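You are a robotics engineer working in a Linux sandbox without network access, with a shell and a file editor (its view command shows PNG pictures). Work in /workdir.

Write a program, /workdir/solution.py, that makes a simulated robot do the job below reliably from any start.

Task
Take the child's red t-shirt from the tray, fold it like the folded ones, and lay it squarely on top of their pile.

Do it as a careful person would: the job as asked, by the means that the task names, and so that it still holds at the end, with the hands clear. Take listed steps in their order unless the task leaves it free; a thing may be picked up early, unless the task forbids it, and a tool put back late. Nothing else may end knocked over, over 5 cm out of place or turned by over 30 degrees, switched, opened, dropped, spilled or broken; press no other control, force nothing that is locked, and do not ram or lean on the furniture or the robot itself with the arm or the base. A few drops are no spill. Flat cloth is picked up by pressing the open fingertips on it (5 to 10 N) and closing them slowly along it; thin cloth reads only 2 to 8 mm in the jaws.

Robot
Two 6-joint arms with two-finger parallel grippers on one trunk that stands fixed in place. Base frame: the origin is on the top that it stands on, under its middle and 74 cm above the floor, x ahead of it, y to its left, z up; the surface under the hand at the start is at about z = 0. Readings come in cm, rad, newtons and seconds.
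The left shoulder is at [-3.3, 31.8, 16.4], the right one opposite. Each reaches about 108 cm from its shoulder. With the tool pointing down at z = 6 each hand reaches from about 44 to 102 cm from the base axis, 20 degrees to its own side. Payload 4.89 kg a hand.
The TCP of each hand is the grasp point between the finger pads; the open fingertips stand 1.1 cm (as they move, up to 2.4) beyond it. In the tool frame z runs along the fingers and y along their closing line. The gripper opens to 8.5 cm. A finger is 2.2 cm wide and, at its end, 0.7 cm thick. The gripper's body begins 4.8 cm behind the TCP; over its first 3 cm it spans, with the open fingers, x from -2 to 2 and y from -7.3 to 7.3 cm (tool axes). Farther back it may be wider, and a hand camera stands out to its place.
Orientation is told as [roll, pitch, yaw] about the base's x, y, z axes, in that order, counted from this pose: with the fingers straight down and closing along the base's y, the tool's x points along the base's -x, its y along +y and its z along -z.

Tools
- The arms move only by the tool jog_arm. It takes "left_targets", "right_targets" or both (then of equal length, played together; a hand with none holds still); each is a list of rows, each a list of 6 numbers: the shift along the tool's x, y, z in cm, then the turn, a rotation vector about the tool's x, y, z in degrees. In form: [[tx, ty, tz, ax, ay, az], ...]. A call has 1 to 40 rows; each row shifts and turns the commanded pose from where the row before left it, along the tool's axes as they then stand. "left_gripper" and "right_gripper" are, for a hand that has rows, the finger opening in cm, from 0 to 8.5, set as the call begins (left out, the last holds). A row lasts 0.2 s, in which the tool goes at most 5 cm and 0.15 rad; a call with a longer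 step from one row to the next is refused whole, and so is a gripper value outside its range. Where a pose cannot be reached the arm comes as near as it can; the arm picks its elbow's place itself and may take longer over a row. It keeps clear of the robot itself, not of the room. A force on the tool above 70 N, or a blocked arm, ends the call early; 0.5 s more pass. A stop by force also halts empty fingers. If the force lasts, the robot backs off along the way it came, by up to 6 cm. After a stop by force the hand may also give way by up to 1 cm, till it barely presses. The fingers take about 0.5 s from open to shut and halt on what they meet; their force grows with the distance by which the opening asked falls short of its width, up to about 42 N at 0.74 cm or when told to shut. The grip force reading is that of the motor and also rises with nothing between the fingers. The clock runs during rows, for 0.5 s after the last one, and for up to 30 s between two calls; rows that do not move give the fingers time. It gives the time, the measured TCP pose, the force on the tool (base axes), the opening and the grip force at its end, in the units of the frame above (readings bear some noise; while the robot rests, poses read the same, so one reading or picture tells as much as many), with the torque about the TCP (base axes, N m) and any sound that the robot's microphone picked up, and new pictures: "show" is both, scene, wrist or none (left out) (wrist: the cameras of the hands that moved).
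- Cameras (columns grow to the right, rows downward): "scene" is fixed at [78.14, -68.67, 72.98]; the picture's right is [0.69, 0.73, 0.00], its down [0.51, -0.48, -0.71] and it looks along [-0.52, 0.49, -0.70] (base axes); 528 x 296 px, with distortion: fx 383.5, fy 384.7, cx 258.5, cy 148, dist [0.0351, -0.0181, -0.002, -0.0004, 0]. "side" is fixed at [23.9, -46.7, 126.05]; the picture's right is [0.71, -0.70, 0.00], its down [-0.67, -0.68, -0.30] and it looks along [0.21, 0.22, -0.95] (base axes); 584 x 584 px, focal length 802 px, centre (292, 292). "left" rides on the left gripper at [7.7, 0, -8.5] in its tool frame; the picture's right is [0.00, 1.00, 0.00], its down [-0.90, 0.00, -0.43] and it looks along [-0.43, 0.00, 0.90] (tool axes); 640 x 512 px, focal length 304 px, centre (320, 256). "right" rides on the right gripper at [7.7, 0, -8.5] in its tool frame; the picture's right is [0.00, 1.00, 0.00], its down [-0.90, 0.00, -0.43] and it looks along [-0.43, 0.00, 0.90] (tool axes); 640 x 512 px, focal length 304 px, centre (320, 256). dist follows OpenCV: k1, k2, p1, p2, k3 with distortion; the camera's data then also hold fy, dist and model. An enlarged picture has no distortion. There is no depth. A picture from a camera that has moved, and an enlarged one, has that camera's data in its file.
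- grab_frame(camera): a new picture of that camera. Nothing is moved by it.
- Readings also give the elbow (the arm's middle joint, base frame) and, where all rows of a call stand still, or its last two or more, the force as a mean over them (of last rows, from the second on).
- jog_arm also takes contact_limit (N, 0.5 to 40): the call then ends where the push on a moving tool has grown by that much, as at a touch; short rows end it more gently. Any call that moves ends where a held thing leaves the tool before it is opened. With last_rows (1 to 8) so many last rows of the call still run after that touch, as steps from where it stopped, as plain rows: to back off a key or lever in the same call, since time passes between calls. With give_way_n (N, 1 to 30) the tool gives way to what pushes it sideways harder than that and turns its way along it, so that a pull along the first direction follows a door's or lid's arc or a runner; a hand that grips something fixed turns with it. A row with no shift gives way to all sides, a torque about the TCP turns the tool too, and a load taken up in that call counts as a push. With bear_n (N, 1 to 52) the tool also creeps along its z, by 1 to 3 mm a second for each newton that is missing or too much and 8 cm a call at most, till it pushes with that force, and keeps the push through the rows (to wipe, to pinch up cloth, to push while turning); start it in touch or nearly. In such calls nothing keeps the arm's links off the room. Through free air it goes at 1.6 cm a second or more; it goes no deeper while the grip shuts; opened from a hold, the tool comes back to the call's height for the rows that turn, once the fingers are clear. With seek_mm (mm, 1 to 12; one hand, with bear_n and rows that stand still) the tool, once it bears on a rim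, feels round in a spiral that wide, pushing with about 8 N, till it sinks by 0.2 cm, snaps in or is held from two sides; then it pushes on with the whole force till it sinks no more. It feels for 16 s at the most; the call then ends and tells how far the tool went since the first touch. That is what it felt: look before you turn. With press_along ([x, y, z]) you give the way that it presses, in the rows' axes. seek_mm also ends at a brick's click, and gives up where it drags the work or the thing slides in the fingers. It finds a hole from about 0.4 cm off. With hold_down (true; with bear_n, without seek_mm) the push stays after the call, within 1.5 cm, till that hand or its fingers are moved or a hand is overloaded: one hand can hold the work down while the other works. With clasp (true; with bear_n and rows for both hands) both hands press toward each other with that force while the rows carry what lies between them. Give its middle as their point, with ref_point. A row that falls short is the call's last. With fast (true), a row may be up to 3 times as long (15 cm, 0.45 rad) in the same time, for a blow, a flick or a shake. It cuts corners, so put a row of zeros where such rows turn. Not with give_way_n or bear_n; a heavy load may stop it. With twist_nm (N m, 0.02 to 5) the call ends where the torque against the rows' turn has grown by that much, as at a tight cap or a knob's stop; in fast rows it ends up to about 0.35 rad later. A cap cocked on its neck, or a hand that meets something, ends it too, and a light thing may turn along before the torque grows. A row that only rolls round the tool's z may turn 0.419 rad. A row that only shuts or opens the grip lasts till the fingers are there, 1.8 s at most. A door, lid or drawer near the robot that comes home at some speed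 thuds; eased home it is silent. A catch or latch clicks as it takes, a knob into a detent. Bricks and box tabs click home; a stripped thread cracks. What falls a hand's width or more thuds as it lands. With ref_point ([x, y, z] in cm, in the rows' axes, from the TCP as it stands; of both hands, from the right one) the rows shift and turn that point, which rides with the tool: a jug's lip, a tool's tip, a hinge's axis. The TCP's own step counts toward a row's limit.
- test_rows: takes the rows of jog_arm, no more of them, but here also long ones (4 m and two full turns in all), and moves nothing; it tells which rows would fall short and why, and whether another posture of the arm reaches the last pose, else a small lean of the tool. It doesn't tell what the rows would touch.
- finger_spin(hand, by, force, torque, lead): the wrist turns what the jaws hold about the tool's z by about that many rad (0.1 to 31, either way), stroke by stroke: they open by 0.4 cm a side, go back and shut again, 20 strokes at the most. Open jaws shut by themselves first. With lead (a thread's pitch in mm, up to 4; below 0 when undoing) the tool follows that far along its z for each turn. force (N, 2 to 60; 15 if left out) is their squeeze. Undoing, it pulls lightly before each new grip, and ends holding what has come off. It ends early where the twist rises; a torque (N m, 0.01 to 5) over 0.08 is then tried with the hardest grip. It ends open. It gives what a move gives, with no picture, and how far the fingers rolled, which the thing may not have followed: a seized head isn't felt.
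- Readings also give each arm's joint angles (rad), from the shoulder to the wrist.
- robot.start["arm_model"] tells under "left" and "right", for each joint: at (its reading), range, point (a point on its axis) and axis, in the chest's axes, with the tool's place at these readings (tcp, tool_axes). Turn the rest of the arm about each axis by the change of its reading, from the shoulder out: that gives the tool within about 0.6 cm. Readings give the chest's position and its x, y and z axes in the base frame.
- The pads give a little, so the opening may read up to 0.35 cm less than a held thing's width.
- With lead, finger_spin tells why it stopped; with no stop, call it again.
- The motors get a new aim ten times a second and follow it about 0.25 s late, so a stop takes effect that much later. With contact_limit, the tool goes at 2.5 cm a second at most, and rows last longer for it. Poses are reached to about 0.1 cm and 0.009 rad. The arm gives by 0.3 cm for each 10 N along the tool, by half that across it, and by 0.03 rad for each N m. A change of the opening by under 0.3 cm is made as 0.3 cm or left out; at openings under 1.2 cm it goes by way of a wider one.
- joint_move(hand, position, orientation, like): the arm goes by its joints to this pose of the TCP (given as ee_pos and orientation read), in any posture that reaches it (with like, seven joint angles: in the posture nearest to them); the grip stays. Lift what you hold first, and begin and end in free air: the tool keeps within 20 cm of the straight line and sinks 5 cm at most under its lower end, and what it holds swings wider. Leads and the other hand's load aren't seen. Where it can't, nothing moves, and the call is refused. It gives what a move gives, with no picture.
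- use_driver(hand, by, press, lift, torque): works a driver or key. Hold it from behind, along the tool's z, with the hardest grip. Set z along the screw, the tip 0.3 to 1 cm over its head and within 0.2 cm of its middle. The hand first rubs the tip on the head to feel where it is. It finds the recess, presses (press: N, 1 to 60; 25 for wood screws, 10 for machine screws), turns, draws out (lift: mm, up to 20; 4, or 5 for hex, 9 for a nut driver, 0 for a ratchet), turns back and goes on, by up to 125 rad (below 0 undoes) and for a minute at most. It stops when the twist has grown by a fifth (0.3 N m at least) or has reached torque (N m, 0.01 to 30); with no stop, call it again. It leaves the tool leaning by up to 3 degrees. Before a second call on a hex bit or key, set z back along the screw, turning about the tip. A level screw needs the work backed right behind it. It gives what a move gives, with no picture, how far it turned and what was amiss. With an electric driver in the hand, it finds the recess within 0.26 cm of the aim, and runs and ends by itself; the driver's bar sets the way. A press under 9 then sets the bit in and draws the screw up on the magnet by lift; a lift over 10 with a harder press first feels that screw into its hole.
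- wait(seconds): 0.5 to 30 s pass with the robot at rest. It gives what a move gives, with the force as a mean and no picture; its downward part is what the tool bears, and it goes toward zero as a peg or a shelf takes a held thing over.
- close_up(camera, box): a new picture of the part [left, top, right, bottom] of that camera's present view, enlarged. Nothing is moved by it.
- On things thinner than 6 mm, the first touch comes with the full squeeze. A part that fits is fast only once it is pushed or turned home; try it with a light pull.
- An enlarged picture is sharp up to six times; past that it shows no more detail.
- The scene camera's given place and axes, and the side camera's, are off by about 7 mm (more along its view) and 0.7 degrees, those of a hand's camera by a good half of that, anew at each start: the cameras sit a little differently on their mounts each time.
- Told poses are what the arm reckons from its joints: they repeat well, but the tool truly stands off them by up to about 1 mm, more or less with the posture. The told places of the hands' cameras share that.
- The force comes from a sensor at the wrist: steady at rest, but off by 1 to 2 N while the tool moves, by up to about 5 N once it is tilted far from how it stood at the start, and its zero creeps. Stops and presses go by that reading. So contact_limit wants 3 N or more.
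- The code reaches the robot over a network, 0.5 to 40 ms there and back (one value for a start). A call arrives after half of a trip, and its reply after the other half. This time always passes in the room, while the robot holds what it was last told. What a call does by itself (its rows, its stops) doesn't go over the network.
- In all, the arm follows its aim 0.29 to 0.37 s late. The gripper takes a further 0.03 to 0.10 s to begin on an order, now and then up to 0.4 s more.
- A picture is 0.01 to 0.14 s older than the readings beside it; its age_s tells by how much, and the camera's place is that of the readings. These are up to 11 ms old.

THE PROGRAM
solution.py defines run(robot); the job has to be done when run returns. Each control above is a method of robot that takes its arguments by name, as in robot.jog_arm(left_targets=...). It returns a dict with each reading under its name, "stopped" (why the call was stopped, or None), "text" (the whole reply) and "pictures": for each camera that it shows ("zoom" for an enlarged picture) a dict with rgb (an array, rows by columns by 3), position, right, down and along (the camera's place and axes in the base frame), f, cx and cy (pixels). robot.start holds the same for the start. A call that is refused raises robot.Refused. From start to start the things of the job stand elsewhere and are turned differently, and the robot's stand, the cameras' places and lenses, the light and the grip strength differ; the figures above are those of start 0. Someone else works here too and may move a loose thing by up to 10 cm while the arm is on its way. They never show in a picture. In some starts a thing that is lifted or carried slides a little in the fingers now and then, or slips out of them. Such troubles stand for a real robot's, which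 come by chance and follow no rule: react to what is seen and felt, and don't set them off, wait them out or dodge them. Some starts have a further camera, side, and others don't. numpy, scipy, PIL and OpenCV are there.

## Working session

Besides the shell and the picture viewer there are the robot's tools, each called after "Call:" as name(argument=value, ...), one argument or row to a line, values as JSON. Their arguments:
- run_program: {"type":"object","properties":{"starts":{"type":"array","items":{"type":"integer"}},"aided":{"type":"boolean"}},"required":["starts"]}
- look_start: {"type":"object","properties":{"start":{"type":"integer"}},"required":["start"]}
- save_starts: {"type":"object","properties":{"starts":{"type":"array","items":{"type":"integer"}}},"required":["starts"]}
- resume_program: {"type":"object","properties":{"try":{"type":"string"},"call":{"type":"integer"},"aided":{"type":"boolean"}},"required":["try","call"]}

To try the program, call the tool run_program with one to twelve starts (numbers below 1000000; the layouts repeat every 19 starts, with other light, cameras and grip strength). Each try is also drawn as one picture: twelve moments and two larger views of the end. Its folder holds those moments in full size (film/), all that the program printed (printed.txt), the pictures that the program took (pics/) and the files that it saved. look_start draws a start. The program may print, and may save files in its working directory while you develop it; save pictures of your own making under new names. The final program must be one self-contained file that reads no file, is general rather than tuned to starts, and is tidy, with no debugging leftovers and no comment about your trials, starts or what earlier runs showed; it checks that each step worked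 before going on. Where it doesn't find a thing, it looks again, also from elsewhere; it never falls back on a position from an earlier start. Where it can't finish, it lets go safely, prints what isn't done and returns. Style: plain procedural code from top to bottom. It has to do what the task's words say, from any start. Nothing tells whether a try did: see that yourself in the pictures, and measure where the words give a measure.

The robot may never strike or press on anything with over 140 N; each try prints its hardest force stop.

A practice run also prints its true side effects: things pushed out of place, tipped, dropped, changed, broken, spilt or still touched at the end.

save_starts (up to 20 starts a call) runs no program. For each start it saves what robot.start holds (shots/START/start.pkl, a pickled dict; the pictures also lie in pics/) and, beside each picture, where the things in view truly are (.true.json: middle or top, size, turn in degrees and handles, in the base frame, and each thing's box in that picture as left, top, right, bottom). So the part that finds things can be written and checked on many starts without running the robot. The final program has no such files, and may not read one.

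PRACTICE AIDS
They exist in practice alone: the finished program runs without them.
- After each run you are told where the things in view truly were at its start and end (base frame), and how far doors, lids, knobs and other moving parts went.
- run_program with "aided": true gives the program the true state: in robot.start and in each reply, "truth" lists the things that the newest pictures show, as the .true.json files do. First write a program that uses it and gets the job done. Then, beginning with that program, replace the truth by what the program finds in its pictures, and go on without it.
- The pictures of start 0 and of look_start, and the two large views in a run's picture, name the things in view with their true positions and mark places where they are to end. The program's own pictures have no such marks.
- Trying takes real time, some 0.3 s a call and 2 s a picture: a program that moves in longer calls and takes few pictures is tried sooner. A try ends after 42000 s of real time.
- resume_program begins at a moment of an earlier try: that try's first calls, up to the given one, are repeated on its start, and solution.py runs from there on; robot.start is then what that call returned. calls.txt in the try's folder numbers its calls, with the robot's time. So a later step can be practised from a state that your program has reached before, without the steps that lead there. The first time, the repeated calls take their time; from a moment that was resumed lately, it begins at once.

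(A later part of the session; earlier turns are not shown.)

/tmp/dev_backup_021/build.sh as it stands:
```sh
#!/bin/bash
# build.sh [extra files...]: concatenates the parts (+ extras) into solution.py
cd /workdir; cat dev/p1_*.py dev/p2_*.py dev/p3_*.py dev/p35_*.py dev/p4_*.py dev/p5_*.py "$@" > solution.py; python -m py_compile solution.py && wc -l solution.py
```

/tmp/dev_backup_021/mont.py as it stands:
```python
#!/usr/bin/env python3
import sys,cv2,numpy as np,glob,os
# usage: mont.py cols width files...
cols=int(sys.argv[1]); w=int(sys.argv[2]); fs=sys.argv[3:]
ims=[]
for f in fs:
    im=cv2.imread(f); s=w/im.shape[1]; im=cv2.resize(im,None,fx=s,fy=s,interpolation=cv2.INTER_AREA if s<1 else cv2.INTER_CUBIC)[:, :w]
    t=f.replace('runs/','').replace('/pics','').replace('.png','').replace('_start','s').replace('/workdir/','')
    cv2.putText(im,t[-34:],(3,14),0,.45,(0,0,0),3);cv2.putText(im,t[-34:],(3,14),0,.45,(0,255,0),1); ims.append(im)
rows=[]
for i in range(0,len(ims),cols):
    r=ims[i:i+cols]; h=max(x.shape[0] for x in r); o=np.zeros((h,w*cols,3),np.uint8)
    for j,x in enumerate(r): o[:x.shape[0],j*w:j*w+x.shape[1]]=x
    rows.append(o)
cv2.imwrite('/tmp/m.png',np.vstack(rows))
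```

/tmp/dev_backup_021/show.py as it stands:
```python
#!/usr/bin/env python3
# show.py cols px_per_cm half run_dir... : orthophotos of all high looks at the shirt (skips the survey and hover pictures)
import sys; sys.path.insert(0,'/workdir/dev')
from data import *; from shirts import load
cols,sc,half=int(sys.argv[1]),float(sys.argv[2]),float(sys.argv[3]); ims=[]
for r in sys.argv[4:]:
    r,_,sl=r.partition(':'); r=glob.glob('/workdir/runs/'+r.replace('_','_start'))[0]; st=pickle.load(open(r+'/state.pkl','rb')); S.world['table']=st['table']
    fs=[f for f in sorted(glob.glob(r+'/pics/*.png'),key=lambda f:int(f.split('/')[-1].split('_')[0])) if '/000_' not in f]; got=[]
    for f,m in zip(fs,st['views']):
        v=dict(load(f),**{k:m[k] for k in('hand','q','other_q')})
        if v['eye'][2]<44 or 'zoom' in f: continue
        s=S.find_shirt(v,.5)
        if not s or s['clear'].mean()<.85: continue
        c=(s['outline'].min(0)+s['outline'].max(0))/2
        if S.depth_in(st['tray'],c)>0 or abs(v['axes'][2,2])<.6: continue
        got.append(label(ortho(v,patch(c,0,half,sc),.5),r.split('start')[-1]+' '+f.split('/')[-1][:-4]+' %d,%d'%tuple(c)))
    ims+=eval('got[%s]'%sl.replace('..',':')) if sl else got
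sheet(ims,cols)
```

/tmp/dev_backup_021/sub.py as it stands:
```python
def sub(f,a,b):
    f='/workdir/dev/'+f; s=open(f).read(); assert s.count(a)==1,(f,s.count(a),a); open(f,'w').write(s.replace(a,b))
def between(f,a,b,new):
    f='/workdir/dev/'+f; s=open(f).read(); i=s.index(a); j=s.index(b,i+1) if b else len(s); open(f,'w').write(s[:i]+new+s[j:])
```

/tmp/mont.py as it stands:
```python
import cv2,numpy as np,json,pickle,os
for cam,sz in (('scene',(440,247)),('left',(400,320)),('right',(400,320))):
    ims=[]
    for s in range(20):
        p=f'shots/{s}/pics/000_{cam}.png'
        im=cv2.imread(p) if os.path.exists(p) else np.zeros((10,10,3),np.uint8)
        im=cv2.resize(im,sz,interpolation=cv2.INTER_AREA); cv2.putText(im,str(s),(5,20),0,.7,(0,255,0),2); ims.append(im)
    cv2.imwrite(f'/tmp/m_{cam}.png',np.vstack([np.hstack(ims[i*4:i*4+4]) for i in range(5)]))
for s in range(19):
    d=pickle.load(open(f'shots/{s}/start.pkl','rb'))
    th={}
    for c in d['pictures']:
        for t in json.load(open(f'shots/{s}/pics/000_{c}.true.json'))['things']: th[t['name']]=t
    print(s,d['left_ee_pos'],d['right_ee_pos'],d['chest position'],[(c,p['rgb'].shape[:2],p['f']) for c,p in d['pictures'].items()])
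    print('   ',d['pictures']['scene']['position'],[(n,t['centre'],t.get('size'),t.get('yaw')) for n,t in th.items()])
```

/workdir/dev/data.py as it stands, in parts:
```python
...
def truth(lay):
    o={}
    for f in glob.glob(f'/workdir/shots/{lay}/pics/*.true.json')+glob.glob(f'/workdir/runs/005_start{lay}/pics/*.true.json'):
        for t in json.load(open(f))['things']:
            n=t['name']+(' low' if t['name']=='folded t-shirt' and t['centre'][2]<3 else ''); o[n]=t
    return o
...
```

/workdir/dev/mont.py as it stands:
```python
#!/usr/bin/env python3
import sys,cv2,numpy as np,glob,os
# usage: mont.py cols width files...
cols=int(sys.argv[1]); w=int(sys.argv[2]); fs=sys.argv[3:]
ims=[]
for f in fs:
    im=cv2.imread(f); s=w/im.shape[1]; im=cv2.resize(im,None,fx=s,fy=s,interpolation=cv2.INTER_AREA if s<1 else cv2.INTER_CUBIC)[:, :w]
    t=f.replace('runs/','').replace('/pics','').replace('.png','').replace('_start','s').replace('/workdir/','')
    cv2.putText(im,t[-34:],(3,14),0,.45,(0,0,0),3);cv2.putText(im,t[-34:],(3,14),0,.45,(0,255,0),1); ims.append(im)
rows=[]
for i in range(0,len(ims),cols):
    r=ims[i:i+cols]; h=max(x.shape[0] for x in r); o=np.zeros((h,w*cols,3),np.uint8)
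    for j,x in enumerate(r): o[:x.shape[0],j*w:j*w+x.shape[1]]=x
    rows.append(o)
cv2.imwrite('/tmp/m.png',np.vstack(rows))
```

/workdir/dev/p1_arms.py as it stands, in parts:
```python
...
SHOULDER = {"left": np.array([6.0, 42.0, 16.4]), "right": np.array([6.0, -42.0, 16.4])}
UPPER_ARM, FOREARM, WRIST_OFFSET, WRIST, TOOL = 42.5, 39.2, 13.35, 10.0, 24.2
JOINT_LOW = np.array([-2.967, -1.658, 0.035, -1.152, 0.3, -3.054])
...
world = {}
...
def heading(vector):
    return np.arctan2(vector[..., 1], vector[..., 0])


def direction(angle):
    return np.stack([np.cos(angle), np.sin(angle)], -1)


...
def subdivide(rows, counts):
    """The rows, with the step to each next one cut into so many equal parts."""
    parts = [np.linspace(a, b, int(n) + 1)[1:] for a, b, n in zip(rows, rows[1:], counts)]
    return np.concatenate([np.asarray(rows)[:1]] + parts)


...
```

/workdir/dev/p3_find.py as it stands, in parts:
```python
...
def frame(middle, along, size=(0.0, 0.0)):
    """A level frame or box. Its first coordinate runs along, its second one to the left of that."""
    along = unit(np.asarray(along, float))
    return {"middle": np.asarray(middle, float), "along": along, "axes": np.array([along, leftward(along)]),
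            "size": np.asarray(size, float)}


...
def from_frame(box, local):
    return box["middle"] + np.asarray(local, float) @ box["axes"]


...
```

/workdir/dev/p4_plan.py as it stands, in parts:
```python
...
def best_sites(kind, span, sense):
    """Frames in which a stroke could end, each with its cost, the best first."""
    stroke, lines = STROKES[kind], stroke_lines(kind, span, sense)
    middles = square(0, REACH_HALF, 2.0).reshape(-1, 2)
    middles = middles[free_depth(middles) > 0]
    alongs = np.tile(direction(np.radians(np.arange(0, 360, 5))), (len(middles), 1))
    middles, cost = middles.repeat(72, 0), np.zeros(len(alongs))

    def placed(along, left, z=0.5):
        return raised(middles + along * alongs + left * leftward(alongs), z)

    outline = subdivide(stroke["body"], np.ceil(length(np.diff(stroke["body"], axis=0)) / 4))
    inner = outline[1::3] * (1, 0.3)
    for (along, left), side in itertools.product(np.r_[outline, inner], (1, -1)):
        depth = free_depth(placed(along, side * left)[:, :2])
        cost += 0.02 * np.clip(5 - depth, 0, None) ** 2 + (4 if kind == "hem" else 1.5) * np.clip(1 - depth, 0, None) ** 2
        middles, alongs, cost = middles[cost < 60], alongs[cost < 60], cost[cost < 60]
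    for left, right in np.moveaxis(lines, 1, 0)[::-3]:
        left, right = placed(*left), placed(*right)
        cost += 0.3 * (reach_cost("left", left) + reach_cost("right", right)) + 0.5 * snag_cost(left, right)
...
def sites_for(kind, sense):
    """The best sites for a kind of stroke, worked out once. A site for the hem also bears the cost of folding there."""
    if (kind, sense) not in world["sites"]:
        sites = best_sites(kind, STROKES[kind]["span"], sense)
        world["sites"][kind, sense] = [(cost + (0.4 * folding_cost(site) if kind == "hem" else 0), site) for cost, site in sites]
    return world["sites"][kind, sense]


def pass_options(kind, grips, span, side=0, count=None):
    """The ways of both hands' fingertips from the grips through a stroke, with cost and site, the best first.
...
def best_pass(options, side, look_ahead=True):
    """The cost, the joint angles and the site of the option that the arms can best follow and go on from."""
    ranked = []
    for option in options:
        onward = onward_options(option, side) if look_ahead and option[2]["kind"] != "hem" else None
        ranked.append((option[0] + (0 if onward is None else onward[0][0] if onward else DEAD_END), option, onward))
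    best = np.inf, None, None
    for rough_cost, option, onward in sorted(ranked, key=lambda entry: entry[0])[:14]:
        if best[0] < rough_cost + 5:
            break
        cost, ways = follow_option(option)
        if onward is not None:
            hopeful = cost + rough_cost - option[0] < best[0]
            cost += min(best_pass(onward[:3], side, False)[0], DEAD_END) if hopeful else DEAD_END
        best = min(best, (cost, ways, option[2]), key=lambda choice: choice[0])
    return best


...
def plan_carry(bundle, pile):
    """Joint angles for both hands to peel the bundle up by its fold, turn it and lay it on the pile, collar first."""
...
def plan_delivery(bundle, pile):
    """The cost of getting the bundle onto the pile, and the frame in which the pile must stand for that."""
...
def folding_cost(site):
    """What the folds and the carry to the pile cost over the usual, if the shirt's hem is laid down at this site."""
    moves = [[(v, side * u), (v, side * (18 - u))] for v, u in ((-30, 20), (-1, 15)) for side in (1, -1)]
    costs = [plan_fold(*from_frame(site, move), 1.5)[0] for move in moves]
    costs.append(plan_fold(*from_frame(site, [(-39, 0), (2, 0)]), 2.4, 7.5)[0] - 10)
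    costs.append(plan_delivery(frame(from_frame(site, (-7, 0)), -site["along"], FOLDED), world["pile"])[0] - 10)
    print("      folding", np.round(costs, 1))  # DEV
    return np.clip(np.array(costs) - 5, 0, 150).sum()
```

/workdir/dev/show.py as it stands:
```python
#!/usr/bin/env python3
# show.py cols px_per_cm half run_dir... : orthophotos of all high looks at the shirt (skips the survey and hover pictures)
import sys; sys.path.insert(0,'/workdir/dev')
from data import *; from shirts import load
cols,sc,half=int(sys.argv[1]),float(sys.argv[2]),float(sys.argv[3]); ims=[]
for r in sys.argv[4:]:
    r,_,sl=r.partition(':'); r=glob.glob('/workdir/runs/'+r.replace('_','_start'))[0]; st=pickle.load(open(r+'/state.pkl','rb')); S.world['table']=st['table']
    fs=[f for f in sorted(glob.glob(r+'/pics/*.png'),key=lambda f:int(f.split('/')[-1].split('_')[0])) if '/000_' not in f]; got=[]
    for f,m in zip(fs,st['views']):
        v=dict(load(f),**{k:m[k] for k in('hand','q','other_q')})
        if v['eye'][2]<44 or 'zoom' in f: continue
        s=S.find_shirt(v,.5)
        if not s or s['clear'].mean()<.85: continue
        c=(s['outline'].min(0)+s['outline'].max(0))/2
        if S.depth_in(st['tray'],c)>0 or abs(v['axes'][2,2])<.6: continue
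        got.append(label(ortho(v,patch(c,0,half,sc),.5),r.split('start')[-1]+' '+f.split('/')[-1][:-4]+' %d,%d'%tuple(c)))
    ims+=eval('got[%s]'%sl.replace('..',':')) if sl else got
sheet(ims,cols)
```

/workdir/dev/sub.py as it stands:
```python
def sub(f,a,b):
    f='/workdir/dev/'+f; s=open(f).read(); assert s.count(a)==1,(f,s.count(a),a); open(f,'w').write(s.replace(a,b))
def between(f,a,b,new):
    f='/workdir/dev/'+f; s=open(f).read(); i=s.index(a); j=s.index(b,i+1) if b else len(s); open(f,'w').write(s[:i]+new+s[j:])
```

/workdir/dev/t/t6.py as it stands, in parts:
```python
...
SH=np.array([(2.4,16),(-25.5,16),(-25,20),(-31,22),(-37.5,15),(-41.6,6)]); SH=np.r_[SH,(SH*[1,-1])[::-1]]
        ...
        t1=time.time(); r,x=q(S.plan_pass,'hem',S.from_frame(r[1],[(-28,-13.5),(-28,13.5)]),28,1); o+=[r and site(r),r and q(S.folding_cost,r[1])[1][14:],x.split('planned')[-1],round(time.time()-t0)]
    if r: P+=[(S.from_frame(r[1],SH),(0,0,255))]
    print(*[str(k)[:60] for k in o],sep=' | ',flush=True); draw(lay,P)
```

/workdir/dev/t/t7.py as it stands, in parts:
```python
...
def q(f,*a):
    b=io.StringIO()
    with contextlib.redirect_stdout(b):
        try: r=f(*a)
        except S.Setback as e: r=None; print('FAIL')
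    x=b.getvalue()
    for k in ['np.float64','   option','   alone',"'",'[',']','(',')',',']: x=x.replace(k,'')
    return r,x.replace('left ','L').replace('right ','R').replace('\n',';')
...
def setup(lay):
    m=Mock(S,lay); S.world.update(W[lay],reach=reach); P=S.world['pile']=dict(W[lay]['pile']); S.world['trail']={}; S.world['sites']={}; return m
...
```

```bash
cd /workdir/dev/t; cat > t15.py <<'EOF'
from t7 import *
for lay in map(int,sys.argv[1:]):
    setup(lay); print(lay,'table',S.world['table']['middle'].round(),S.world['table']['size'],round(np.degrees(S.heading(S.world['table']['along']))))
    for sense in (1,-1):
        for c,site in S.best_sites('hem',29,sense):
            r,x=q(S.folding_cost,site); print('  hem',sense,site['middle'],round(np.degrees(S.heading(site['along']))),'%.0f'%c,x[14:],'%.0f'%(c+.4*r),flush=True)
    for sense in (1,-1):
        print('  sleeves',sense,' '.join('(%d,%d)%d:%d'%(*s['middle'],np.degrees(S.heading(s['along'])),c) for c,s in S.best_sites('sleeves',42,sense)))
EOF
export OMP_NUM_THREADS=1; (python t15.py 18 > /tmp/a.txt 2>&1 &  python t15.py 5 > /tmp/b.txt 2>&1; wait); cat /tmp/a.txt /tmp/b.txt; cd /workdir; python dev/mont.py 4 330 /tmp/site05.png /tmp/site08.png /tmp/site18.png /tmp/site14.png /tmp/site03.png /tmp/site11.png /tmp/site01.png /tmp/site15.png
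```

```text
18 table [10. -2.] [ 80. 135.] 45
  hem 1 [-12.   4.] -35 16  1.1  1.1  9.  22.9 49.3  inf; 103
  hem 1 [-20.   2.] -50 17  1.1  1.1  8.6 15.1 24.2  inf; 90
  hem 1 [-12.  10.] -25 18  1.1  1.1 19.  44.3 62.1  inf; 122
  hem 1 [-14.  28.] 35 18  3.6 14.7  2.4  5.6  inf  inf; 142
  hem 1 [-16.  32.] 50 18  4.8 16.   4.7  8.7  inf  inf; 144
  hem 1 [-18.   4.] -40 19  1.1  1.1  5.8 18.5 32.1  inf; 96
  hem 1 [-18.  30.] 60 20 8.  7.7 3.6 7.9 inf inf; 144
  hem 1 [-12.  24.] 25 23  1.6  8.9  4.9 64.3  inf  inf; 169
  hem 1 [-14.  34.] 40 24  2.8 20.   6.2 11.6  inf  inf; 154
  hem 1 [-20.  36.] 55 26  4.1 11.2  4.2 10.6  inf  inf; 150
  hem 1 [-12.  24.] 45 26  6.5  5.5  1.1 14.5  inf  inf; 151
  hem 1 [-22.   0.] -60 26  2.5  1.1 15.3 13.  38.9  inf; 107
  hem -1 [-48.  26.] 145 12 11.  11.6  1.1  1.1 39.8  inf; 91
  hem -1 [-46.  12.] -150 12 14.1  1.1  1.2  1.1  inf  inf; 136
  hem -1 [-46.   6.] -140 13 16.5  1.1  1.8  1.1  inf  inf; 137
  hem -1 [-40.   0.] -130 14 51.6  1.1  3.8  1.1  inf  inf; 152
  hem -1 [-48.  22.] 155 15 18.6 13.3  1.1  1.1 22.9  inf; 91
  hem -1 [-44.  30.] 140 15  9.3 25.9  1.1  1.1 57.6  inf; 106
  hem -1 [-42.  34.] 130 18  3.2 12.1  1.1  1.1 75.3  inf; 109
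  hem -1 [-48.  14.] -165 19 10.   1.1  1.1  1.1  inf  inf; 141
  hem -1 [-36.  -2.] -120 21 1.9 1.1 3.2 3.6 inf inf; 141
  hem -1 [-40.   6.] -135 23 10.8  1.1 11.6  1.2  inf  inf; 148
  hem -1 [-42.  12.] -140 23 1.1 4.6 9.8 1.1 inf inf; 145
  hem -1 [-38.  34.] 120 25   2.9   4.7   1.1   1.1 102.6   inf; 124
  sleeves 1 (-18,6)-35:1 (-20,10)-24:1 (-22,8)-45:1 (-18,12)-14:1 (-24,10)-35:1 (-16,14)-5:2 (-16,4)-24:2 (-18,18)5:2 (-20,4)-59:3 (-14,6)-14:3 (-20,20)14:3 (-18,2)-50:4 (-12,10)0:4 (-22,22)25:4 (-24,10)-55:4 (-16,0)-40:4 (-20,14)-40:4 (-14,10)-30:4 (-24,24)35:5 (-24,6)-69:5 (-14,22)0:5 (-14,-2)-30:5 (-14,14)10:6 (-10,12)-10:6
  sleeves -1 (-42,28)125:0 (-44,30)135:1 (-38,32)119:1 (-38,24)130:2 (-36,30)110:2 (-40,34)130:3 (-40,26)140:3 (-36,20)140:4 (-38,10)-130:4 (-34,28)125:4 (-34,36)115:4 (18,-44)-165:4 (-34,14)-135:5 (18,-34)-109:5 (-46,28)145:5 (20,-46)-155:5 (-40,24)155:5 (18,-40)-149:5 (-42,4)-125:5 (-36,6)-120:5 (-40,26)115:6 (-32,34)105:6 (16,-36)-160:6 (14,-32)-149:7
5 table [14. -7.] [ 80. 141.] 45
  hem 1 [52.  0.] 45 13  1.1  1.1  1.1  1.1  inf 38.9; 86
  hem 1 [-12.   4.] -35 17  1.1  1.1  9.  22.9 49.3  inf; 104
  hem 1 [-12.  26.] 45 17 7.8 7.2 3.7 5.9 inf inf; 139
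  hem 1 [-16.  30.] 55 18 9.  8.7 4.5 7.8 inf inf; 142
  hem 1 [48. -6.] 40 18  3.1  1.5  1.1  1.1  inf 39.4; 92
  hem 1 [ 38. -46.] -65 19  1.1 11.3  3.5 16.   9.7 51.6; 47
  hem 1 [-10.  28.] 35 22  4.8 17.7  9.4  8.1  inf  inf; 150
  hem 1 [-10.  32.] 50 22  5.6 17.5 13.   8.9  inf  inf; 152
  hem 1 [48.  0.] 55 23  1.1  1.4  1.1  1.1  inf 44.4; 99
  hem 1 [-18.  28.] 65 25 6.3 6.3 3.1 7.1 inf inf; 147
  hem 1 [ 38. -50.] -75 26  1.1  3.9  3.2 17.2 21.  53.9; 57
  hem 1 [-20.  34.] 60 26  4.8 14.7  3.9 10.5  inf  inf; 152
  hem -1 [-40.   0.] -130 13 51.6  1.1  3.8  1.1  inf  inf; 152
  hem -1 [-42.   6.] -140 14 inf 1.1 4.7 1.1 inf inf; 194
  hem -1 [-44.  10.] -150 15 inf 1.1 2.2 1.1 inf inf; 195
  hem -1 [-34.  -4.] -120 18 9.3 1.1 2.8 3.8 inf inf; 139
  hem -1 [-46.  22.] 150 19 20.1 18.3  1.1  1.1 47.   inf; 107
  hem -1 [-36.   4.] -135 20 33.   1.1 13.6  4.7  inf  inf; 155
  hem -1 [-40.  30.] 140 23 15.9 43.3  1.1  1.1 77.7  inf; 131
  hem -1 [-38.  10.] -145 24  inf  1.4 15.9  1.6  inf  inf; 209
  hem -1 [-46.  26.] 140 26 11.1  8.7  1.1  1.1 56.5 83.5; 82
  hem -1 [-34.   2.] -125 26 1.1 2.8 9.2 5.7 inf inf; 148
  hem -1 [-48.   6.] -145 27 14.3  1.1  1.1  1.1  inf  inf; 151
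  hem -1 [-30.  -6.] -110 31 1.1 1.1 3.  4.1 inf inf; 151
  sleeves 1 (-18,4)-40:1 (-16,6)-30:1 (-20,6)-50:1 (-16,10)-14:2 (-22,8)-35:2 (-14,12)-5:2 (-14,4)-19:3 (-14,0)-35:3 (-16,0)-50:3 (-16,16)5:3 (-20,2)-59:4 (-12,4)-45:4 (50,-22)-50:4 (-20,10)-24:4 (-12,6)-10:4 (-16,10)-45:5 (-18,18)14:5 (44,-28)-50:5 (48,-36)10:5 (-12,10)-24:5 (46,-28)20:5 (48,-24)-40:5 (-10,6)-35:6 (-12,10)5:6
  sleeves -1 (-42,28)130:0 (-40,26)119:1 (22,-46)-165:1 (20,-40)-170:2 (20,-42)-155:2 (18,-36)-160:2 (-34,30)119:2 (26,-26)-135:2 (18,-30)-165:3 (-38,24)135:3 (20,-48)-175:3 (18,-36)-125:3 (18,-38)-145:3 (18,-38)180:3 (26,-32)-125:3 (30,-26)-125:3 (-36,20)145:4 (20,-34)-109:4 (20,-32)-135:4 (24,-48)-155:4 (24,-52)-170:4 (-42,26)145:4 (14,-32)-149:4 (30,-2)135:5
```

View /tmp/m.png

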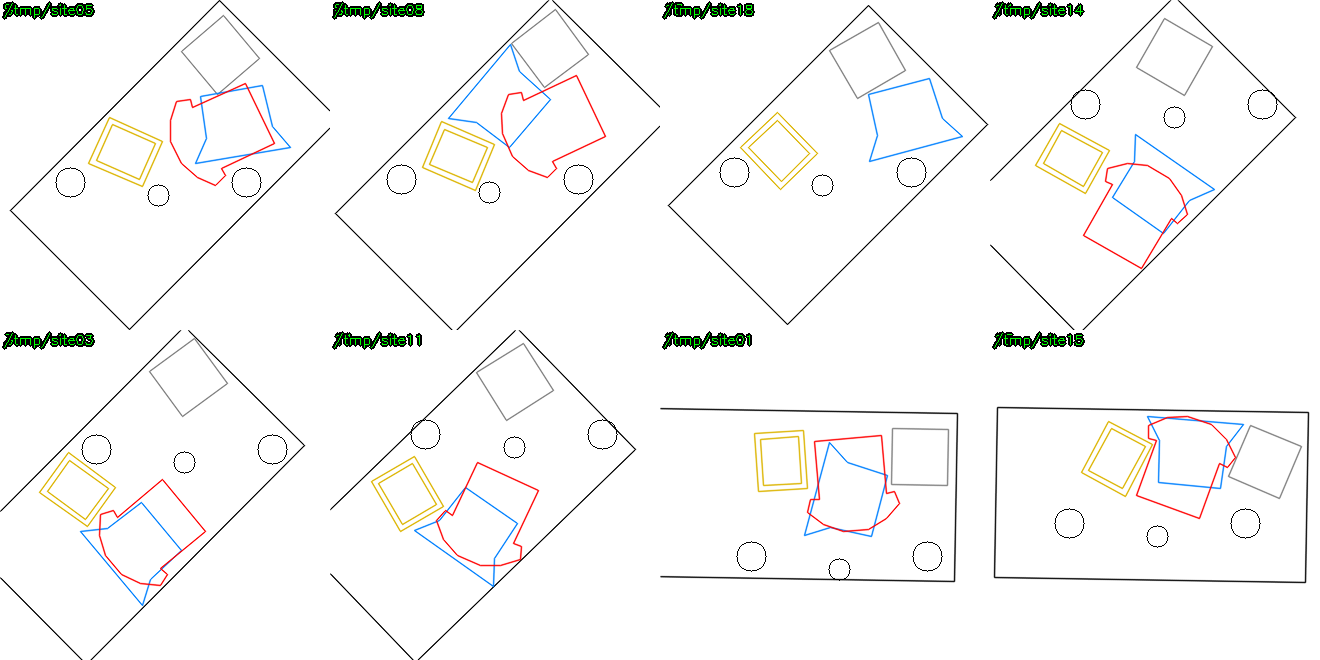

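```bash
cd /workdir; python dev/show.py 3 6.5 34 033_550 033_537
```

```text
(no output)
```

View /tmp/m.png

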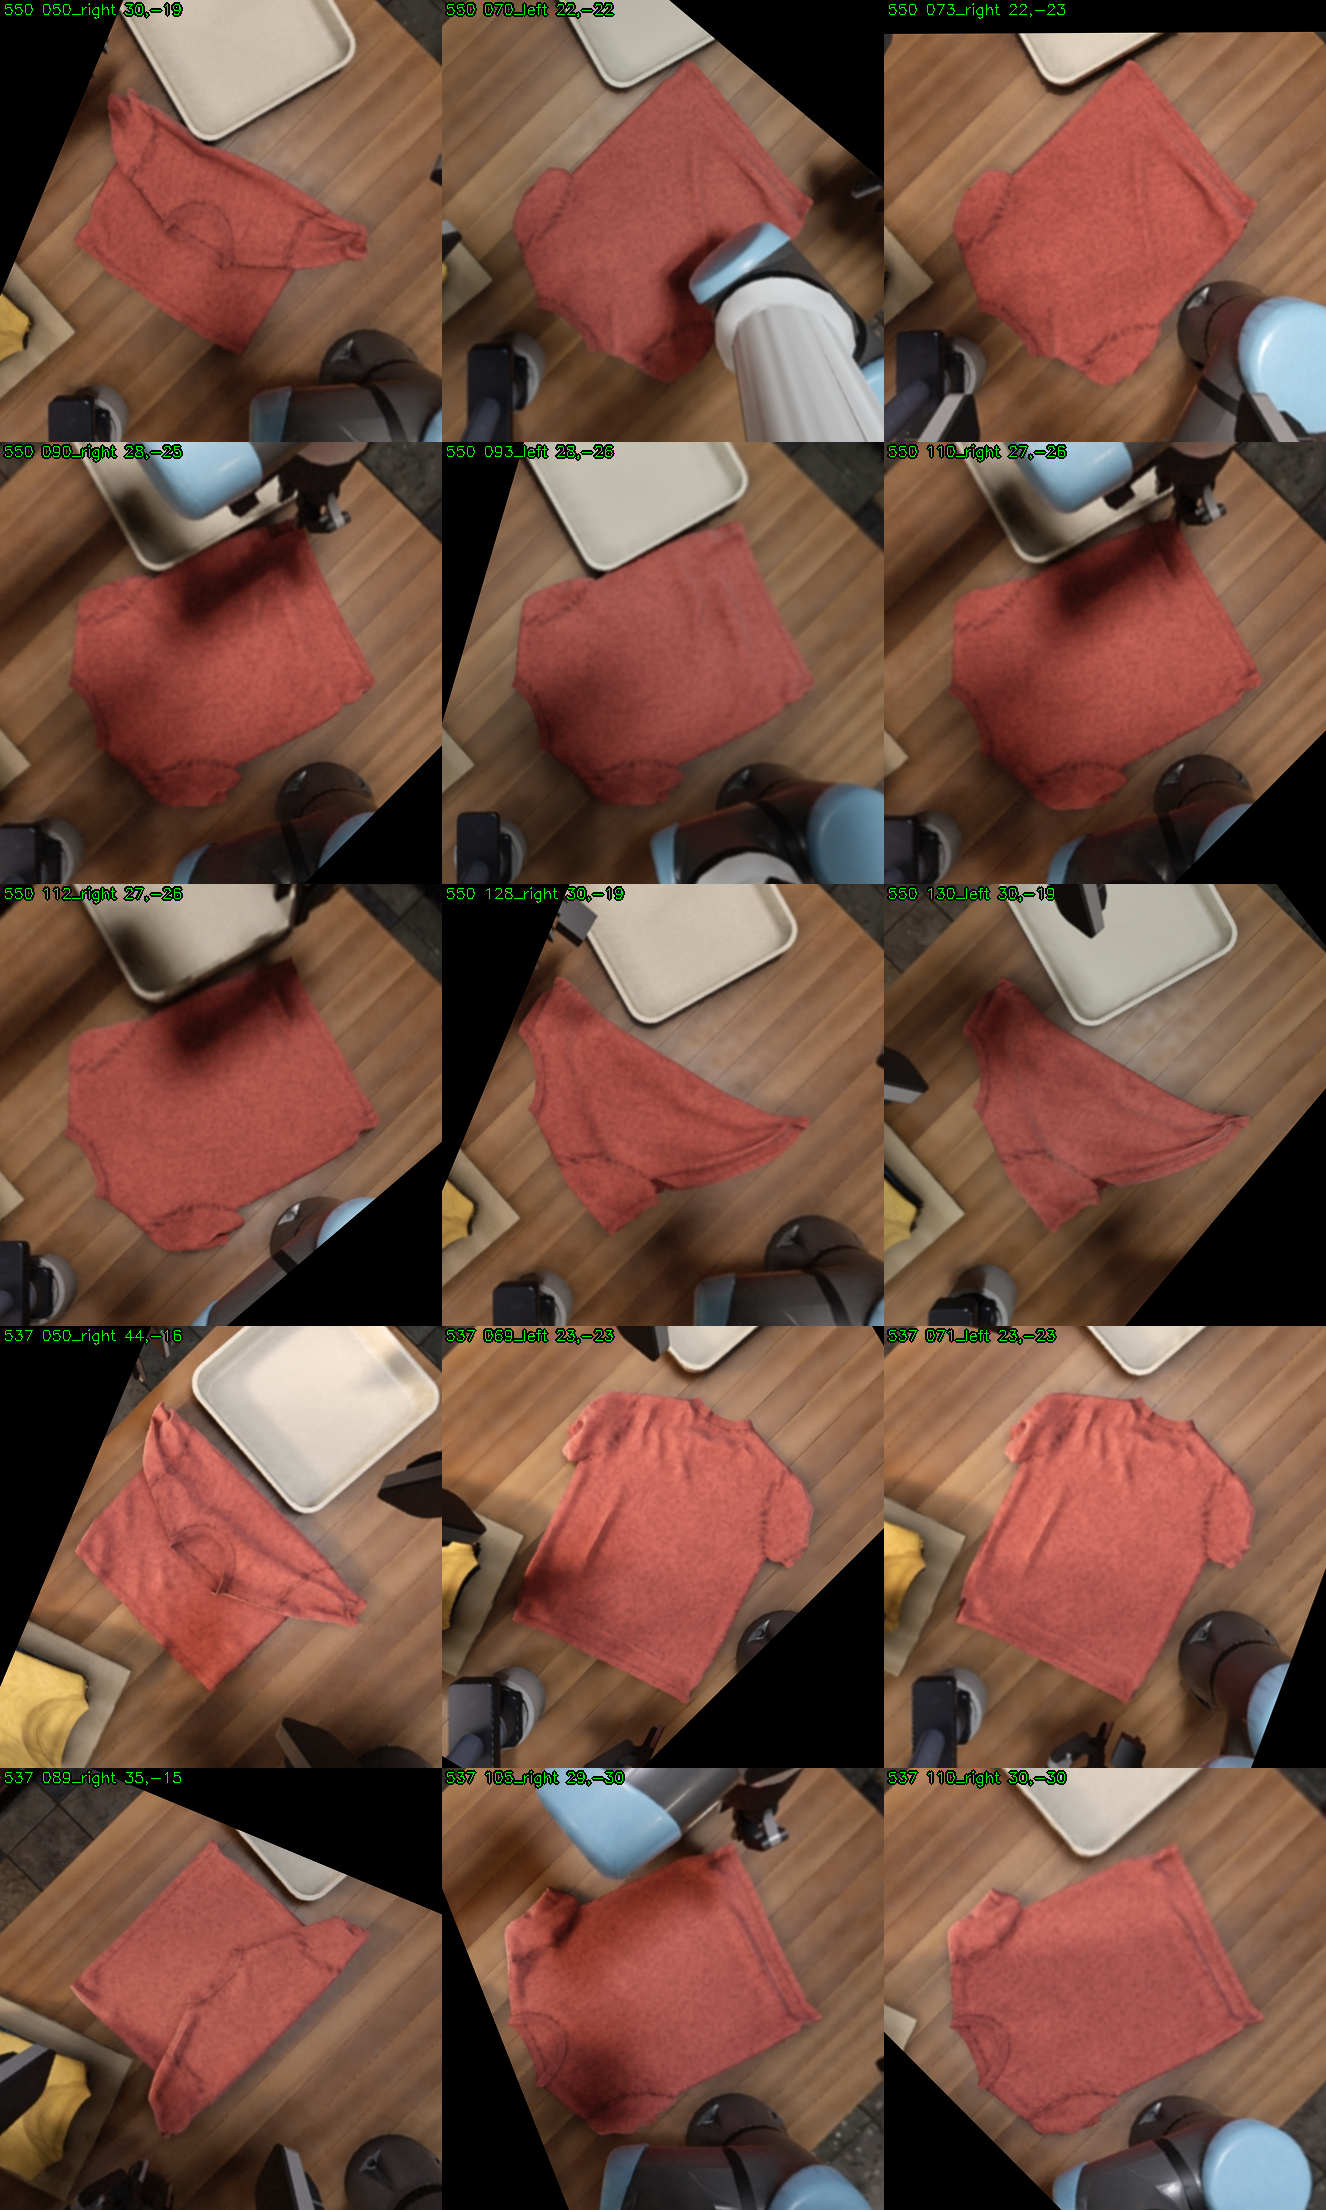

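```bash
cd /workdir/dev; cat > /tmp/e1.py <<'EOF'
from sub import *
sub('p4_plan.py','''    outline = subdivide(stroke["body"]''','''    if kind != "relay":
        cost += 40 * ((placed(-12, 0)[:, 0] - BASE_LINE) * (world["pile"]["middle"][0] - BASE_LINE) < 0)
    outline = subdivide(stroke["body"]''')
sub('p4_plan.py','''    """Frames in which a stroke could end, each with its cost, the best first."""''','''    """Frames in which a stroke could end, each with its cost, the best first.

    Two hands cannot carry the bundle past the mast, so the shirt had better lie on the pile's side of that.
    """''')
sub('p1_arms.py','''UPPER_ARM, FOREARM''','''BASE_LINE = 3.0
UPPER_ARM, FOREARM''')
sub('p4_plan.py','''    return np.clip(np.array(costs) - 5, 0, 150).sum()''','''    return sum(0.2 * cost + 0.006 * cost ** 2 for cost in np.clip(costs, 0, 150))''')
sub('p4_plan.py','''(0.4 * folding_cost(site) if kind == "hem" else 0)''','''(folding_cost(site) if kind == "hem" else 0)''')
sub('p4_plan.py','''key=lambda entry: entry[0])[:14]:''','''key=lambda entry: entry[0])[:40]:''')
sub('t/t15.py',"(c+.4*r)","(c+r)")
EOF
PYTHONPATH=. python /tmp/e1.py; cd /workdir; dev/build.sh dev/x_log.py; cd dev/t; export OMP_NUM_THREADS=1; (python t15.py 18 > /tmp/a.txt 2>&1 &  python t15.py 5 > /tmp/b.txt 2>&1; wait); cat /tmp/a.txt /tmp/b.txt | grep -v "inf;"
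```

```text
1550 solution.py
18 table [10. -2.] [ 80. 135.] 45
  hem 1 [ 36. -42.] -60 26  1.1  3.6  3.8 36.1  9.9 80.9; 101
  hem 1 [ 38. -48.] -65 50  1.1 25.5  3.1 10.3 19.1 77.7; 120
  hem 1 [ 36. -38.] -50 54  1.1 10.3  3.6 34.2 14.  80.1; 130
  hem 1 [ 34. -44.] -70 56  1.1  1.5  5.4  inf 17.7 82.5; 285
  sleeves 1 (18,-34)-109:8 (44,-26)25:9 (22,-30)-100:11 (40,-20)29:13 (12,-32)-120:14 (46,-32)20:15 (38,-22)-30:16 (36,-16)35:17 (40,-18)-40:18 (36,-22)-45:20 (46,-36)10:21 (20,-28)-114:21 (44,-14)-45:22 (34,-14)45:25 (14,-28)-109:28 (16,-28)-125:28 (40,-20)-19:29 (40,-16)-55:30 (40,-12)0:30 (38,-18)-10:30 (26,-30)-90:34 (32,-2)75:35 (34,-26)-35:36 (30,-10)50:37
  sleeves -1 (18,-44)-165:4 (18,-34)-109:5 (20,-46)-155:5 (18,-40)-149:5 (16,-36)-160:6 (14,-32)-149:7 (10,-30)-140:9 (22,-32)-100:9 (16,-30)-120:10 (16,-38)-140:11 (14,-2)135:12 (14,-30)-165:13 (16,-42)-175:14 (12,-32)-130:14 (18,-40)160:15 (18,2)130:15 (24,-50)-149:18 (20,-38)150:20 (14,-6)145:21 (20,-44)-140:21 (18,-44)175:21 (22,6)135:21 (26,-30)-90:22 (20,-24)-125:22
5 table [14. -7.] [ 80. 141.] 45
  hem 1 [52.  0.] 45 13  1.1  1.1  1.1  1.1  inf 38.9; 195
  hem 1 [48. -6.] 40 18  3.1  1.5  1.1  1.1  inf 39.4; 202
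  hem 1 [ 38. -46.] -65 19  1.1 11.3  3.5 16.   9.7 51.6; 57
  hem 1 [48.  0.] 55 23  1.1  1.4  1.1  1.1  inf 44.4; 210
  hem 1 [ 38. -50.] -75 26  1.1  3.9  3.2 17.2 21.  53.9; 68
  hem 1 [ 38. -42.] -55 28  1.1 19.8  3.4 12.5  7.2 63.4; 77
  hem 1 [54. -2.] 35 33  1.1  1.1  1.1  1.1 23.8 34.4; 56
  hem 1 [ 36. -44.] -80 45  1.1  1.1  4.3  inf 24.1 46.4; 241
  hem 1 [ 34. -50.] -85 49  1.1  1.5  5.   inf 43.3 65.3; 275
  hem 1 [44. -6.] 50 52  4.2  4.7  1.1  1.1  inf 44.4; 240
  hem -1 [  8. -14.] 155 34 10.   3.  30.7  1.1 22.1 36.3; 72
  hem -1 [ 12. -14.] 140 51 28.5  4.   9.7  1.1 -4.8 17.8; 70
  hem -1 [ 28. -18.] 105 53 50.4  5.8  1.6  1.1  inf 11.5; 249
  hem -1 [ 24. -18.] 115 59 36.1  3.8  3.5  1.1  inf 14.1; 245
  hem -1 [ 16. -14.] 130 63 38.5  4.8  2.4  1.1 -2.6 18.9; 88
  sleeves 1 (50,-22)-50:4 (44,-28)-50:5 (48,-36)10:5 (46,-28)20:5 (48,-24)-40:5 (44,-22)25:6 (20,-34)-109:7 (48,-42)0:7 (52,-20)-35:7 (16,-34)-120:9 (48,-62)-30:10 (42,-20)35:10 (50,-34)20:10 (48,-48)-5:11 (48,-58)-19:11 (44,-16)20:11 (32,-8)65:12 (52,-42)10:13 (48,-26)10:13 (48,-18)5:13 (54,4)50:13 (46,-24)-59:14 (44,-32)-40:14 (48,-54)-10:14
  sleeves -1 (22,-46)-165:1 (20,-40)-170:2 (20,-42)-155:2 (18,-36)-160:2 (26,-26)-135:2 (18,-30)-165:3 (20,-48)-175:3 (18,-36)-125:3 (18,-38)-145:3 (18,-38)180:3 (26,-32)-125:3 (30,-26)-125:3 (20,-34)-109:4 (20,-32)-135:4 (24,-48)-155:4 (24,-52)-170:4 (14,-32)-149:4 (30,-2)135:5 (26,-6)140:5 (18,-28)-145:5 (18,-24)-170:5 (22,-44)-145:5 (30,-20)-140:6 (28,-4)150:6
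```

```bash
cd /workdir/dev; cat > /tmp/e1.py <<'EOF'
from sub import *
sub('t/t6.py',"""    if r: P+=[(S.from_frame(r[1],SH),(0,0,255))]""","""    if r:
        P+=[(S.from_frame(r[1],SH),(0,0,255))]; B=S.frame(S.from_frame(r[1],(-7,0)),-r[1]['along'],S.FOLDED); c,G=S.plan_delivery(B,S.world['pile'])
        o+=['direct %.0f'%S.plan_carry(B,S.world['pile'])[0],'goal (%.0f,%.0f) %.0f carry %.0f'%(*G['middle'],np.degrees(S.heading(G['along'])),S.plan_carry(B,G)[0])]
        P+=[(S.from_frame(G,np.array([(1,1),(1,-1),(-1,-1),(-1,1)])*S.BOARD/2),(0,160,0))]""")
EOF
PYTHONPATH=. python /tmp/e1.py; cd t; export OMP_NUM_THREADS=1; (python t6.py 18 14 > /tmp/a.txt 2>&1 &  python t6.py 2 5 8 > /tmp/b.txt 2>&1; wait); cat /tmp/a.txt /tmp/b.txt
```

```text
Still running in the background as job /tmp/bash_jobs.1000/e4e8091cb4a4 (pid 5796).
```

```bash
cat /tmp/a.txt /tmp/b.txt
```

```text
18 | sleeves -1 [ 18. -44.] -165 |  169.9; | hem 1 [ 36. -42.] -60 |  1.1  3.6  3.8 36.1  9.9 80.9; |  113.9; | 258 | direct inf | goal (32,3) 74 carry 51
14 | relay -1 [-32.  14.] -100 |  32.1; | sleeves 1 [-22.   0.] -35 |  74.2; | hem -1 [-62.  28.] 150 |  1.1  1.1  1.1  2.2 43.  52.4; |  69.5; | 240 | direct inf | goal (-25,0) 61 carry 38
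2 | relay 1 [12. 26.] 85 |  305.5; | relay 1 [-18.  10.] -75 |  47.8; | None | None |  231.9 hem -1 -50.  26. 145 dp inf; 244.0 hem -1 -60.  32. 1 | 427
5 | sleeves 1 [54.  4.] 50 |  118.2; | hem 1 [ 38. -46.] -65 |  1.1 11.3  3.5 16.   9.7 51.6; |  80.9; | 264 | direct 62 | goal (21,16) 66 carry 62
8 | sleeves 1 [52.  4.] 50 |  74.5; | hem -1 [ 26. -24.] -135 |  1.1  1.1  1.1  1.1 23.  -1.7; |  49.5; | 139 | direct 8 | goal (17,15) 67 carry 8
```

```bash
cd /workdir/dev/t; cat > t16.py <<'EOF'
from t7 import *
lay=int(sys.argv[1]); m=setup(lay)
t=truth(lay)['wash tray']; F=S.frame(t['centre'][:2],S.direction(np.radians(t['yaw']-97)))
if sys.argv[2]=='relay':
    g=S.from_frame(F,[(-6,8),(6.6,-6.9)]); print(g.round(1))
    for sense in (1,-1): print('  relay',sense,' '.join('(%d,%d)%d:%d'%(*s['middle'],np.degrees(S.heading(s['along'])),c) for c,s in S.sites_for('relay',sense)))
    r=S.best_pass(S.pass_options('relay',g,42),1); print(r[0])
else:
    for sense in (1,-1): print('  hem',sense,' '.join('(%d,%d)%d:%d'%(*s['middle'],np.degrees(S.heading(s['along'])),c) for c,s in S.sites_for('hem',sense)))
EOF
export OMP_NUM_THREADS=1; (timeout 500 python t16.py 2 relay > /tmp/a.txt 2>&1 &  python t16.py 14 hem > /tmp/b.txt 2>&1; wait); cat /tmp/a.txt | cut -c1-900 | head -90; cat /tmp/b.txt
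```

```text
[[26.8  1.1]
 [45.2 -5.5]]
  relay 1 (12,26)85:1 (12,16)-90:2 (10,24)75:2 (6,16)-95:2 (6,24)90:3 (6,-24)-90:3 (4,14)-105:3 (6,-26)-75:3 (10,24)100:4 (14,18)-80:4 (2,16)-114:4 (8,22)65:4 (-18,10)-75:4 (10,-28)-85:4 (0,-16)110:4 (8,-26)-100:4 (-36,8)-105:5 (4,-16)90:5 (-34,12)65:5 (8,14)-80:5 (-24,12)-80:5 (-12,12)-80:5 (-30,14)-85:5 (-16,-6)70:5 (-18,6)-64:5 (4,-22)-64:5 (8,-16)80:5 (0,14)-90:5 (-2,-14)119:5 (-32,20)85:6 (4,22)80:6 (-12,8)-69:6 (-24,8)-69:6 (-24,16)-90:6 (2,-18)100:6 (-10,-10)80:6 (-18,12)-90:6 (-26,18)90:6 (-34,26)75:6 (-2,14)-125:6
  relay -1 (6,24)90:3 (6,-24)-90:3 (12,26)85:4 (8,26)100:4 (12,16)-90:4 (8,24)75:4 (8,-26)-100:4 (6,16)-100:4 (6,-26)-75:4 (-32,24)75:4 (-30,22)85:5 (-18,22)90:5 (-34,16)-109:5 (-26,26)80:5 (6,22)65:5 (-26,18)90:5 (-12,12)-90:5 (-36,8)-100:5 (10,-28)-85:5 (2,16)-114:5 (-34,18)90:6 (-10,-10)85:6 (-32,14)-100:6 (4,-24)-64:6 (-20,20)100:6 (2,-22)-80:6 (-40,12)-105:7 (14,24)95:7 (-8,10)-80:7 (0,-16)125:7 (2,22)80:7 (-28,28)70:7 (-28,16)100:7 (-24,14)-95:7 (-16,24)80:7 (-12,20)100:7 (0,-24)-95:8 (0,24)95:8 (14,18)-80:8 (-18,10)-85:8
   option 8.3 relay 1 [12. 16.] -90 dp 101.1
   option 8.6 sleeves -1 [-42.   4.] -125 dp inf
   option 9.6 sleeves -1 [-44.   8.] -135 dp inf
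   option 9.8 sleeves -1 [-38.   2.] -115 dp inf
   option 9.1 relay 1 [ 6. 16.] -95 dp 102.2
   option 8.4 sleeves -1 [-42.   4.] -125 dp inf
   option 9.5 sleeves -1 [-44.   8.] -135 dp inf
   option 9.6 sleeves -1 [-38.   2.] -115 dp inf
   option 9.8 relay 1 [ 4. 14.] -105 dp 194.9
   option 8.2 sleeves -1 [-42.   4.] -125 dp inf
   option 9.3 sleeves -1 [-38.   2.] -115 dp inf
   option 9.4 sleeves -1 [-44.   8.] -135 dp inf
   option 10.1 relay 1 [14. 18.] -80 dp 69.6
   option 8.8 sleeves -1 [-42.   4.] -125 dp inf
   option 9.9 sleeves -1 [-44.   8.] -135 dp inf
   option 10.1 sleeves -1 [-38.   2.] -115 dp inf
   option 10.4 relay 1 [ 8. 14.] -80 dp 67.7
   option 8.9 sleeves -1 [-42.   4.] -125 dp inf
   option 9.9 sleeves -1 [-44.   8.] -135 dp inf
   option 9.9 sleeves -1 [-38.   2.] -115 dp inf
   option 4.6 relay 1 [12. 26.] 85 dp 1.8
   option 15.9 sleeves -1 [-38.   2.] -115 dp inf
   option 15.9 sleeves -1 [-42.   4.] -125 dp inf
   option 16.7 sleeves -1 [-44.   8.] -135 dp inf
   option 12.2 relay 1 [ 0. 14.] -90 dp 80.3
   option 8.4 sleeves -1 [-42.   4.] -125 dp inf
   option 9.6 sleeves -1 [-44.   8.] -135 dp inf
   option 9.6 sleeves -1 [-38.   2.] -115 dp inf
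   option 13.3 relay 1 [ 2. 16.] -115 dp inf
   option 5.9 relay 1 [ 6. 24.] 90 dp 1.7
   option 17.5 sleeves 1 [-18.   2.] -35 dp inf
   option 17.6 sleeves -1 [-42.   4.] -125 dp inf
   option 17.6 sleeves 1 [-18.   8.] -20 dp inf
   option 5.5 relay 1 [10. 24.] 75 dp 1.7
   option 17.9 sleeves -1 [-38.   2.] -115 dp inf
   option 18.0 sleeves -1 [-42.   4.] -125 dp inf
   option 18.8 sleeves -1 [-44.   8.] -135 dp inf
   option 12.6 relay -1 [ 8. 26.] 100 dp inf
   option 11.9 relay -1 [12. 26.] 85 dp 48.4
   option 12.0 sleeves -1 [-42.   4.] -125 dp inf
   option 13.0 sleeves -1 [-44.   8.] -135 dp inf
   option 13.1 sleeves -1 [-38.   2.] -115 dp inf
   option 7.8 relay 1 [10. 24.] 100 dp 8.2
   option 16.8 sleeves -1 [-42.   4.] -125 dp inf
   option 18.0 sleeves -1 [-44.   8.] -135 dp inf
   option 18.0 sleeves -1 [-38.   2.] -115 dp inf
   option 9.0 relay -1 [  6. -24.] -90 dp 50.6
   option 15.6 sleeves 1 [-18.   8.] -20 dp inf
   option 16.0 sleeves 1 [-18.   2.] -35 dp inf
   option 16.5 sleeves 1 [-22.   8.] -30 dp inf
   option 16.4 relay 1 [-2. 14.] -125 dp inf
   option 9.2 relay -1 [  6. -26.] -75 dp inf
   option 9.4 relay -1 [12. 16.] -90 dp 1.3
   option 15.8 sleeves 1 [-18.   2.] -35 dp inf
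   option 16.7 sleeves 1 [-22.   8.] -30 dp inf
   option 17.8 sleeves -1 [-42.   4.] -125 dp inf
   option 9.4 relay -1 [ 6. 16.] -100 dp 0.5
   option 15.9 sleeves 1 [-22.   8.] -30 dp inf
   option 19.0 sleeves -1 [-42.   4.] -125 dp inf
   option 19.7 sleeves -1 [-38.   2.] -115 dp inf
   option 9.8 relay -1 [ 10. -28.] -85 dp 45.4
   option 15.9 sleeves 1 [-18.   8.] -20 dp inf
   option 16.1 sleeves 1 [-18.   2.] -35 dp inf
   option 17.1 sleeves 1 [-22.   8.] -30 dp inf
   option 9.0 relay 1 [ 4. 22.] 80 dp 1.3
   option 16.8 sleeves 1 [-18.   2.] -35 dp inf
   option 17.2 sleeves 1 [-18.   8.] -20 dp inf
   option 17.5 sleeves 1 [-22.   8.] -30 dp inf
   option 17.0 relay -1 [ 6. 24.] 90 dp 58.4
   option 9.0 sleeves -1 [-42.   4.] -125 dp inf
   option 10.2 sleeves -1 [-38.   2.] -115 dp inf
   option 10.2 sleeves -1 [-44.   8.] -135 dp inf
   option 11.1 relay -1 [-36.   8.] -100 dp 23.1
   option 14.9 sleeves 1 [-18.   2.] -35 dp inf
   option 15.0 sleeves 1 [-18.   8.] -20 dp inf
   option 16.0 sleeves 1 [-22.   8.] -30 dp inf
   option 9.2 relay -1 [  8. -26.] -100 dp 44.3
   option 17.0 sleeves 1 [-18.   8.] -20 dp inf
   option 17.5 sleeves 1 [-18.   2.] -35 dp inf
   option 18.1 sleeves 1 [-22.   8.] -30 dp inf
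   option 14.6 relay -1 [14. 24.] 95 dp 34.2
   option 11.6 sleeves -1 [-42.   4.] -125 dp inf
   option 12.6 sleeves -1 [-44.   8.] -135 dp inf
   option 12.8 sleeves -1 [-38.   2.] -115 dp inf
   option 7.2 relay 1 [ 8. 22.] 65 dp 1.8
   option 19.2 sleeves -1 [-42.   4.] -125 dp inf
      folding [ 1.1  1.1  5.5 19.9 31.1 37.3]
      folding [ 1.1  1.1 10.9 13.8 32.3 30.4]
      folding [ 1.1  1.1  6.5 27.1 52.6 47.2]
      folding [ 1.1  1.1 13.9  8.7 20.3 30.7]
      folding [ 1.1  1.1 10.1  8.1 40.6 60.7]
      folding [  4.2   2.9   1.1   1.3   inf 122.1]
      folding [ 1.1  1.1  4.4  5.  54.5 47.8]
      folding [ 1.1  1.1  4.3 18.4 44.9 44.2]
      folding [ 1.1  1.1  6.3 41.2 73.9 55.8]
      folding [3.7 2.6 1.1 1.1 inf inf]
      folding [ 1.1  1.1  6.  12.1 42.6 47. ]
      folding [ 1.1  1.1  5.4  6.8 64.2 48.5]
  hem 1 (-16,4)-24:47 (-18,0)-35:44 (-14,8)-14:74 (-22,-2)-45:38 (-28,-4)-55:73 (-18,24)55:297 (-26,10)-30:73 (-20,10)-19:67 (-14,12)-5:117 (-22,24)65:351 (-24,4)-35:67 (-28,2)-45:86
      folding [11.6  5.2  1.1  1.1 24.5  inf]
      folding [  6.8   5.6   1.1   1.1  22.7 167.9]
      folding [31.4 12.6  1.1  1.1 18.2 89.4]
      folding [ 1.2  1.9  1.1  1.1 35.5  inf]
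      folding [ 1.1  1.1  1.1  1.1 50.2  inf]
      folding [ 2.5  2.   1.1  1.1 36.4  inf]
      folding [ 1.1  1.1  1.1  2.2 43.  52.4]
      folding [  1.1   1.1   1.1   3.   46.6 176.1]
      folding [17.4  1.1  1.1  1.1  inf  inf]
      folding [  3.7   4.1   1.1   1.1  37.  164. ]
      folding [15.1 23.5  1.1  1.1 56.   inf]
      folding [ inf  1.1  1.1  1.1  inf 77.3]
  hem -1 (-52,22)150:187 (-50,24)140:185 (-50,16)160:98 (-56,26)145:191 (-52,32)130:202 (-58,24)155:196 (-62,28)150:63 (-56,32)140:204 (-48,-2)-135:351 (-46,28)130:199 (-44,26)145:226 (-42,-6)-125:401
```

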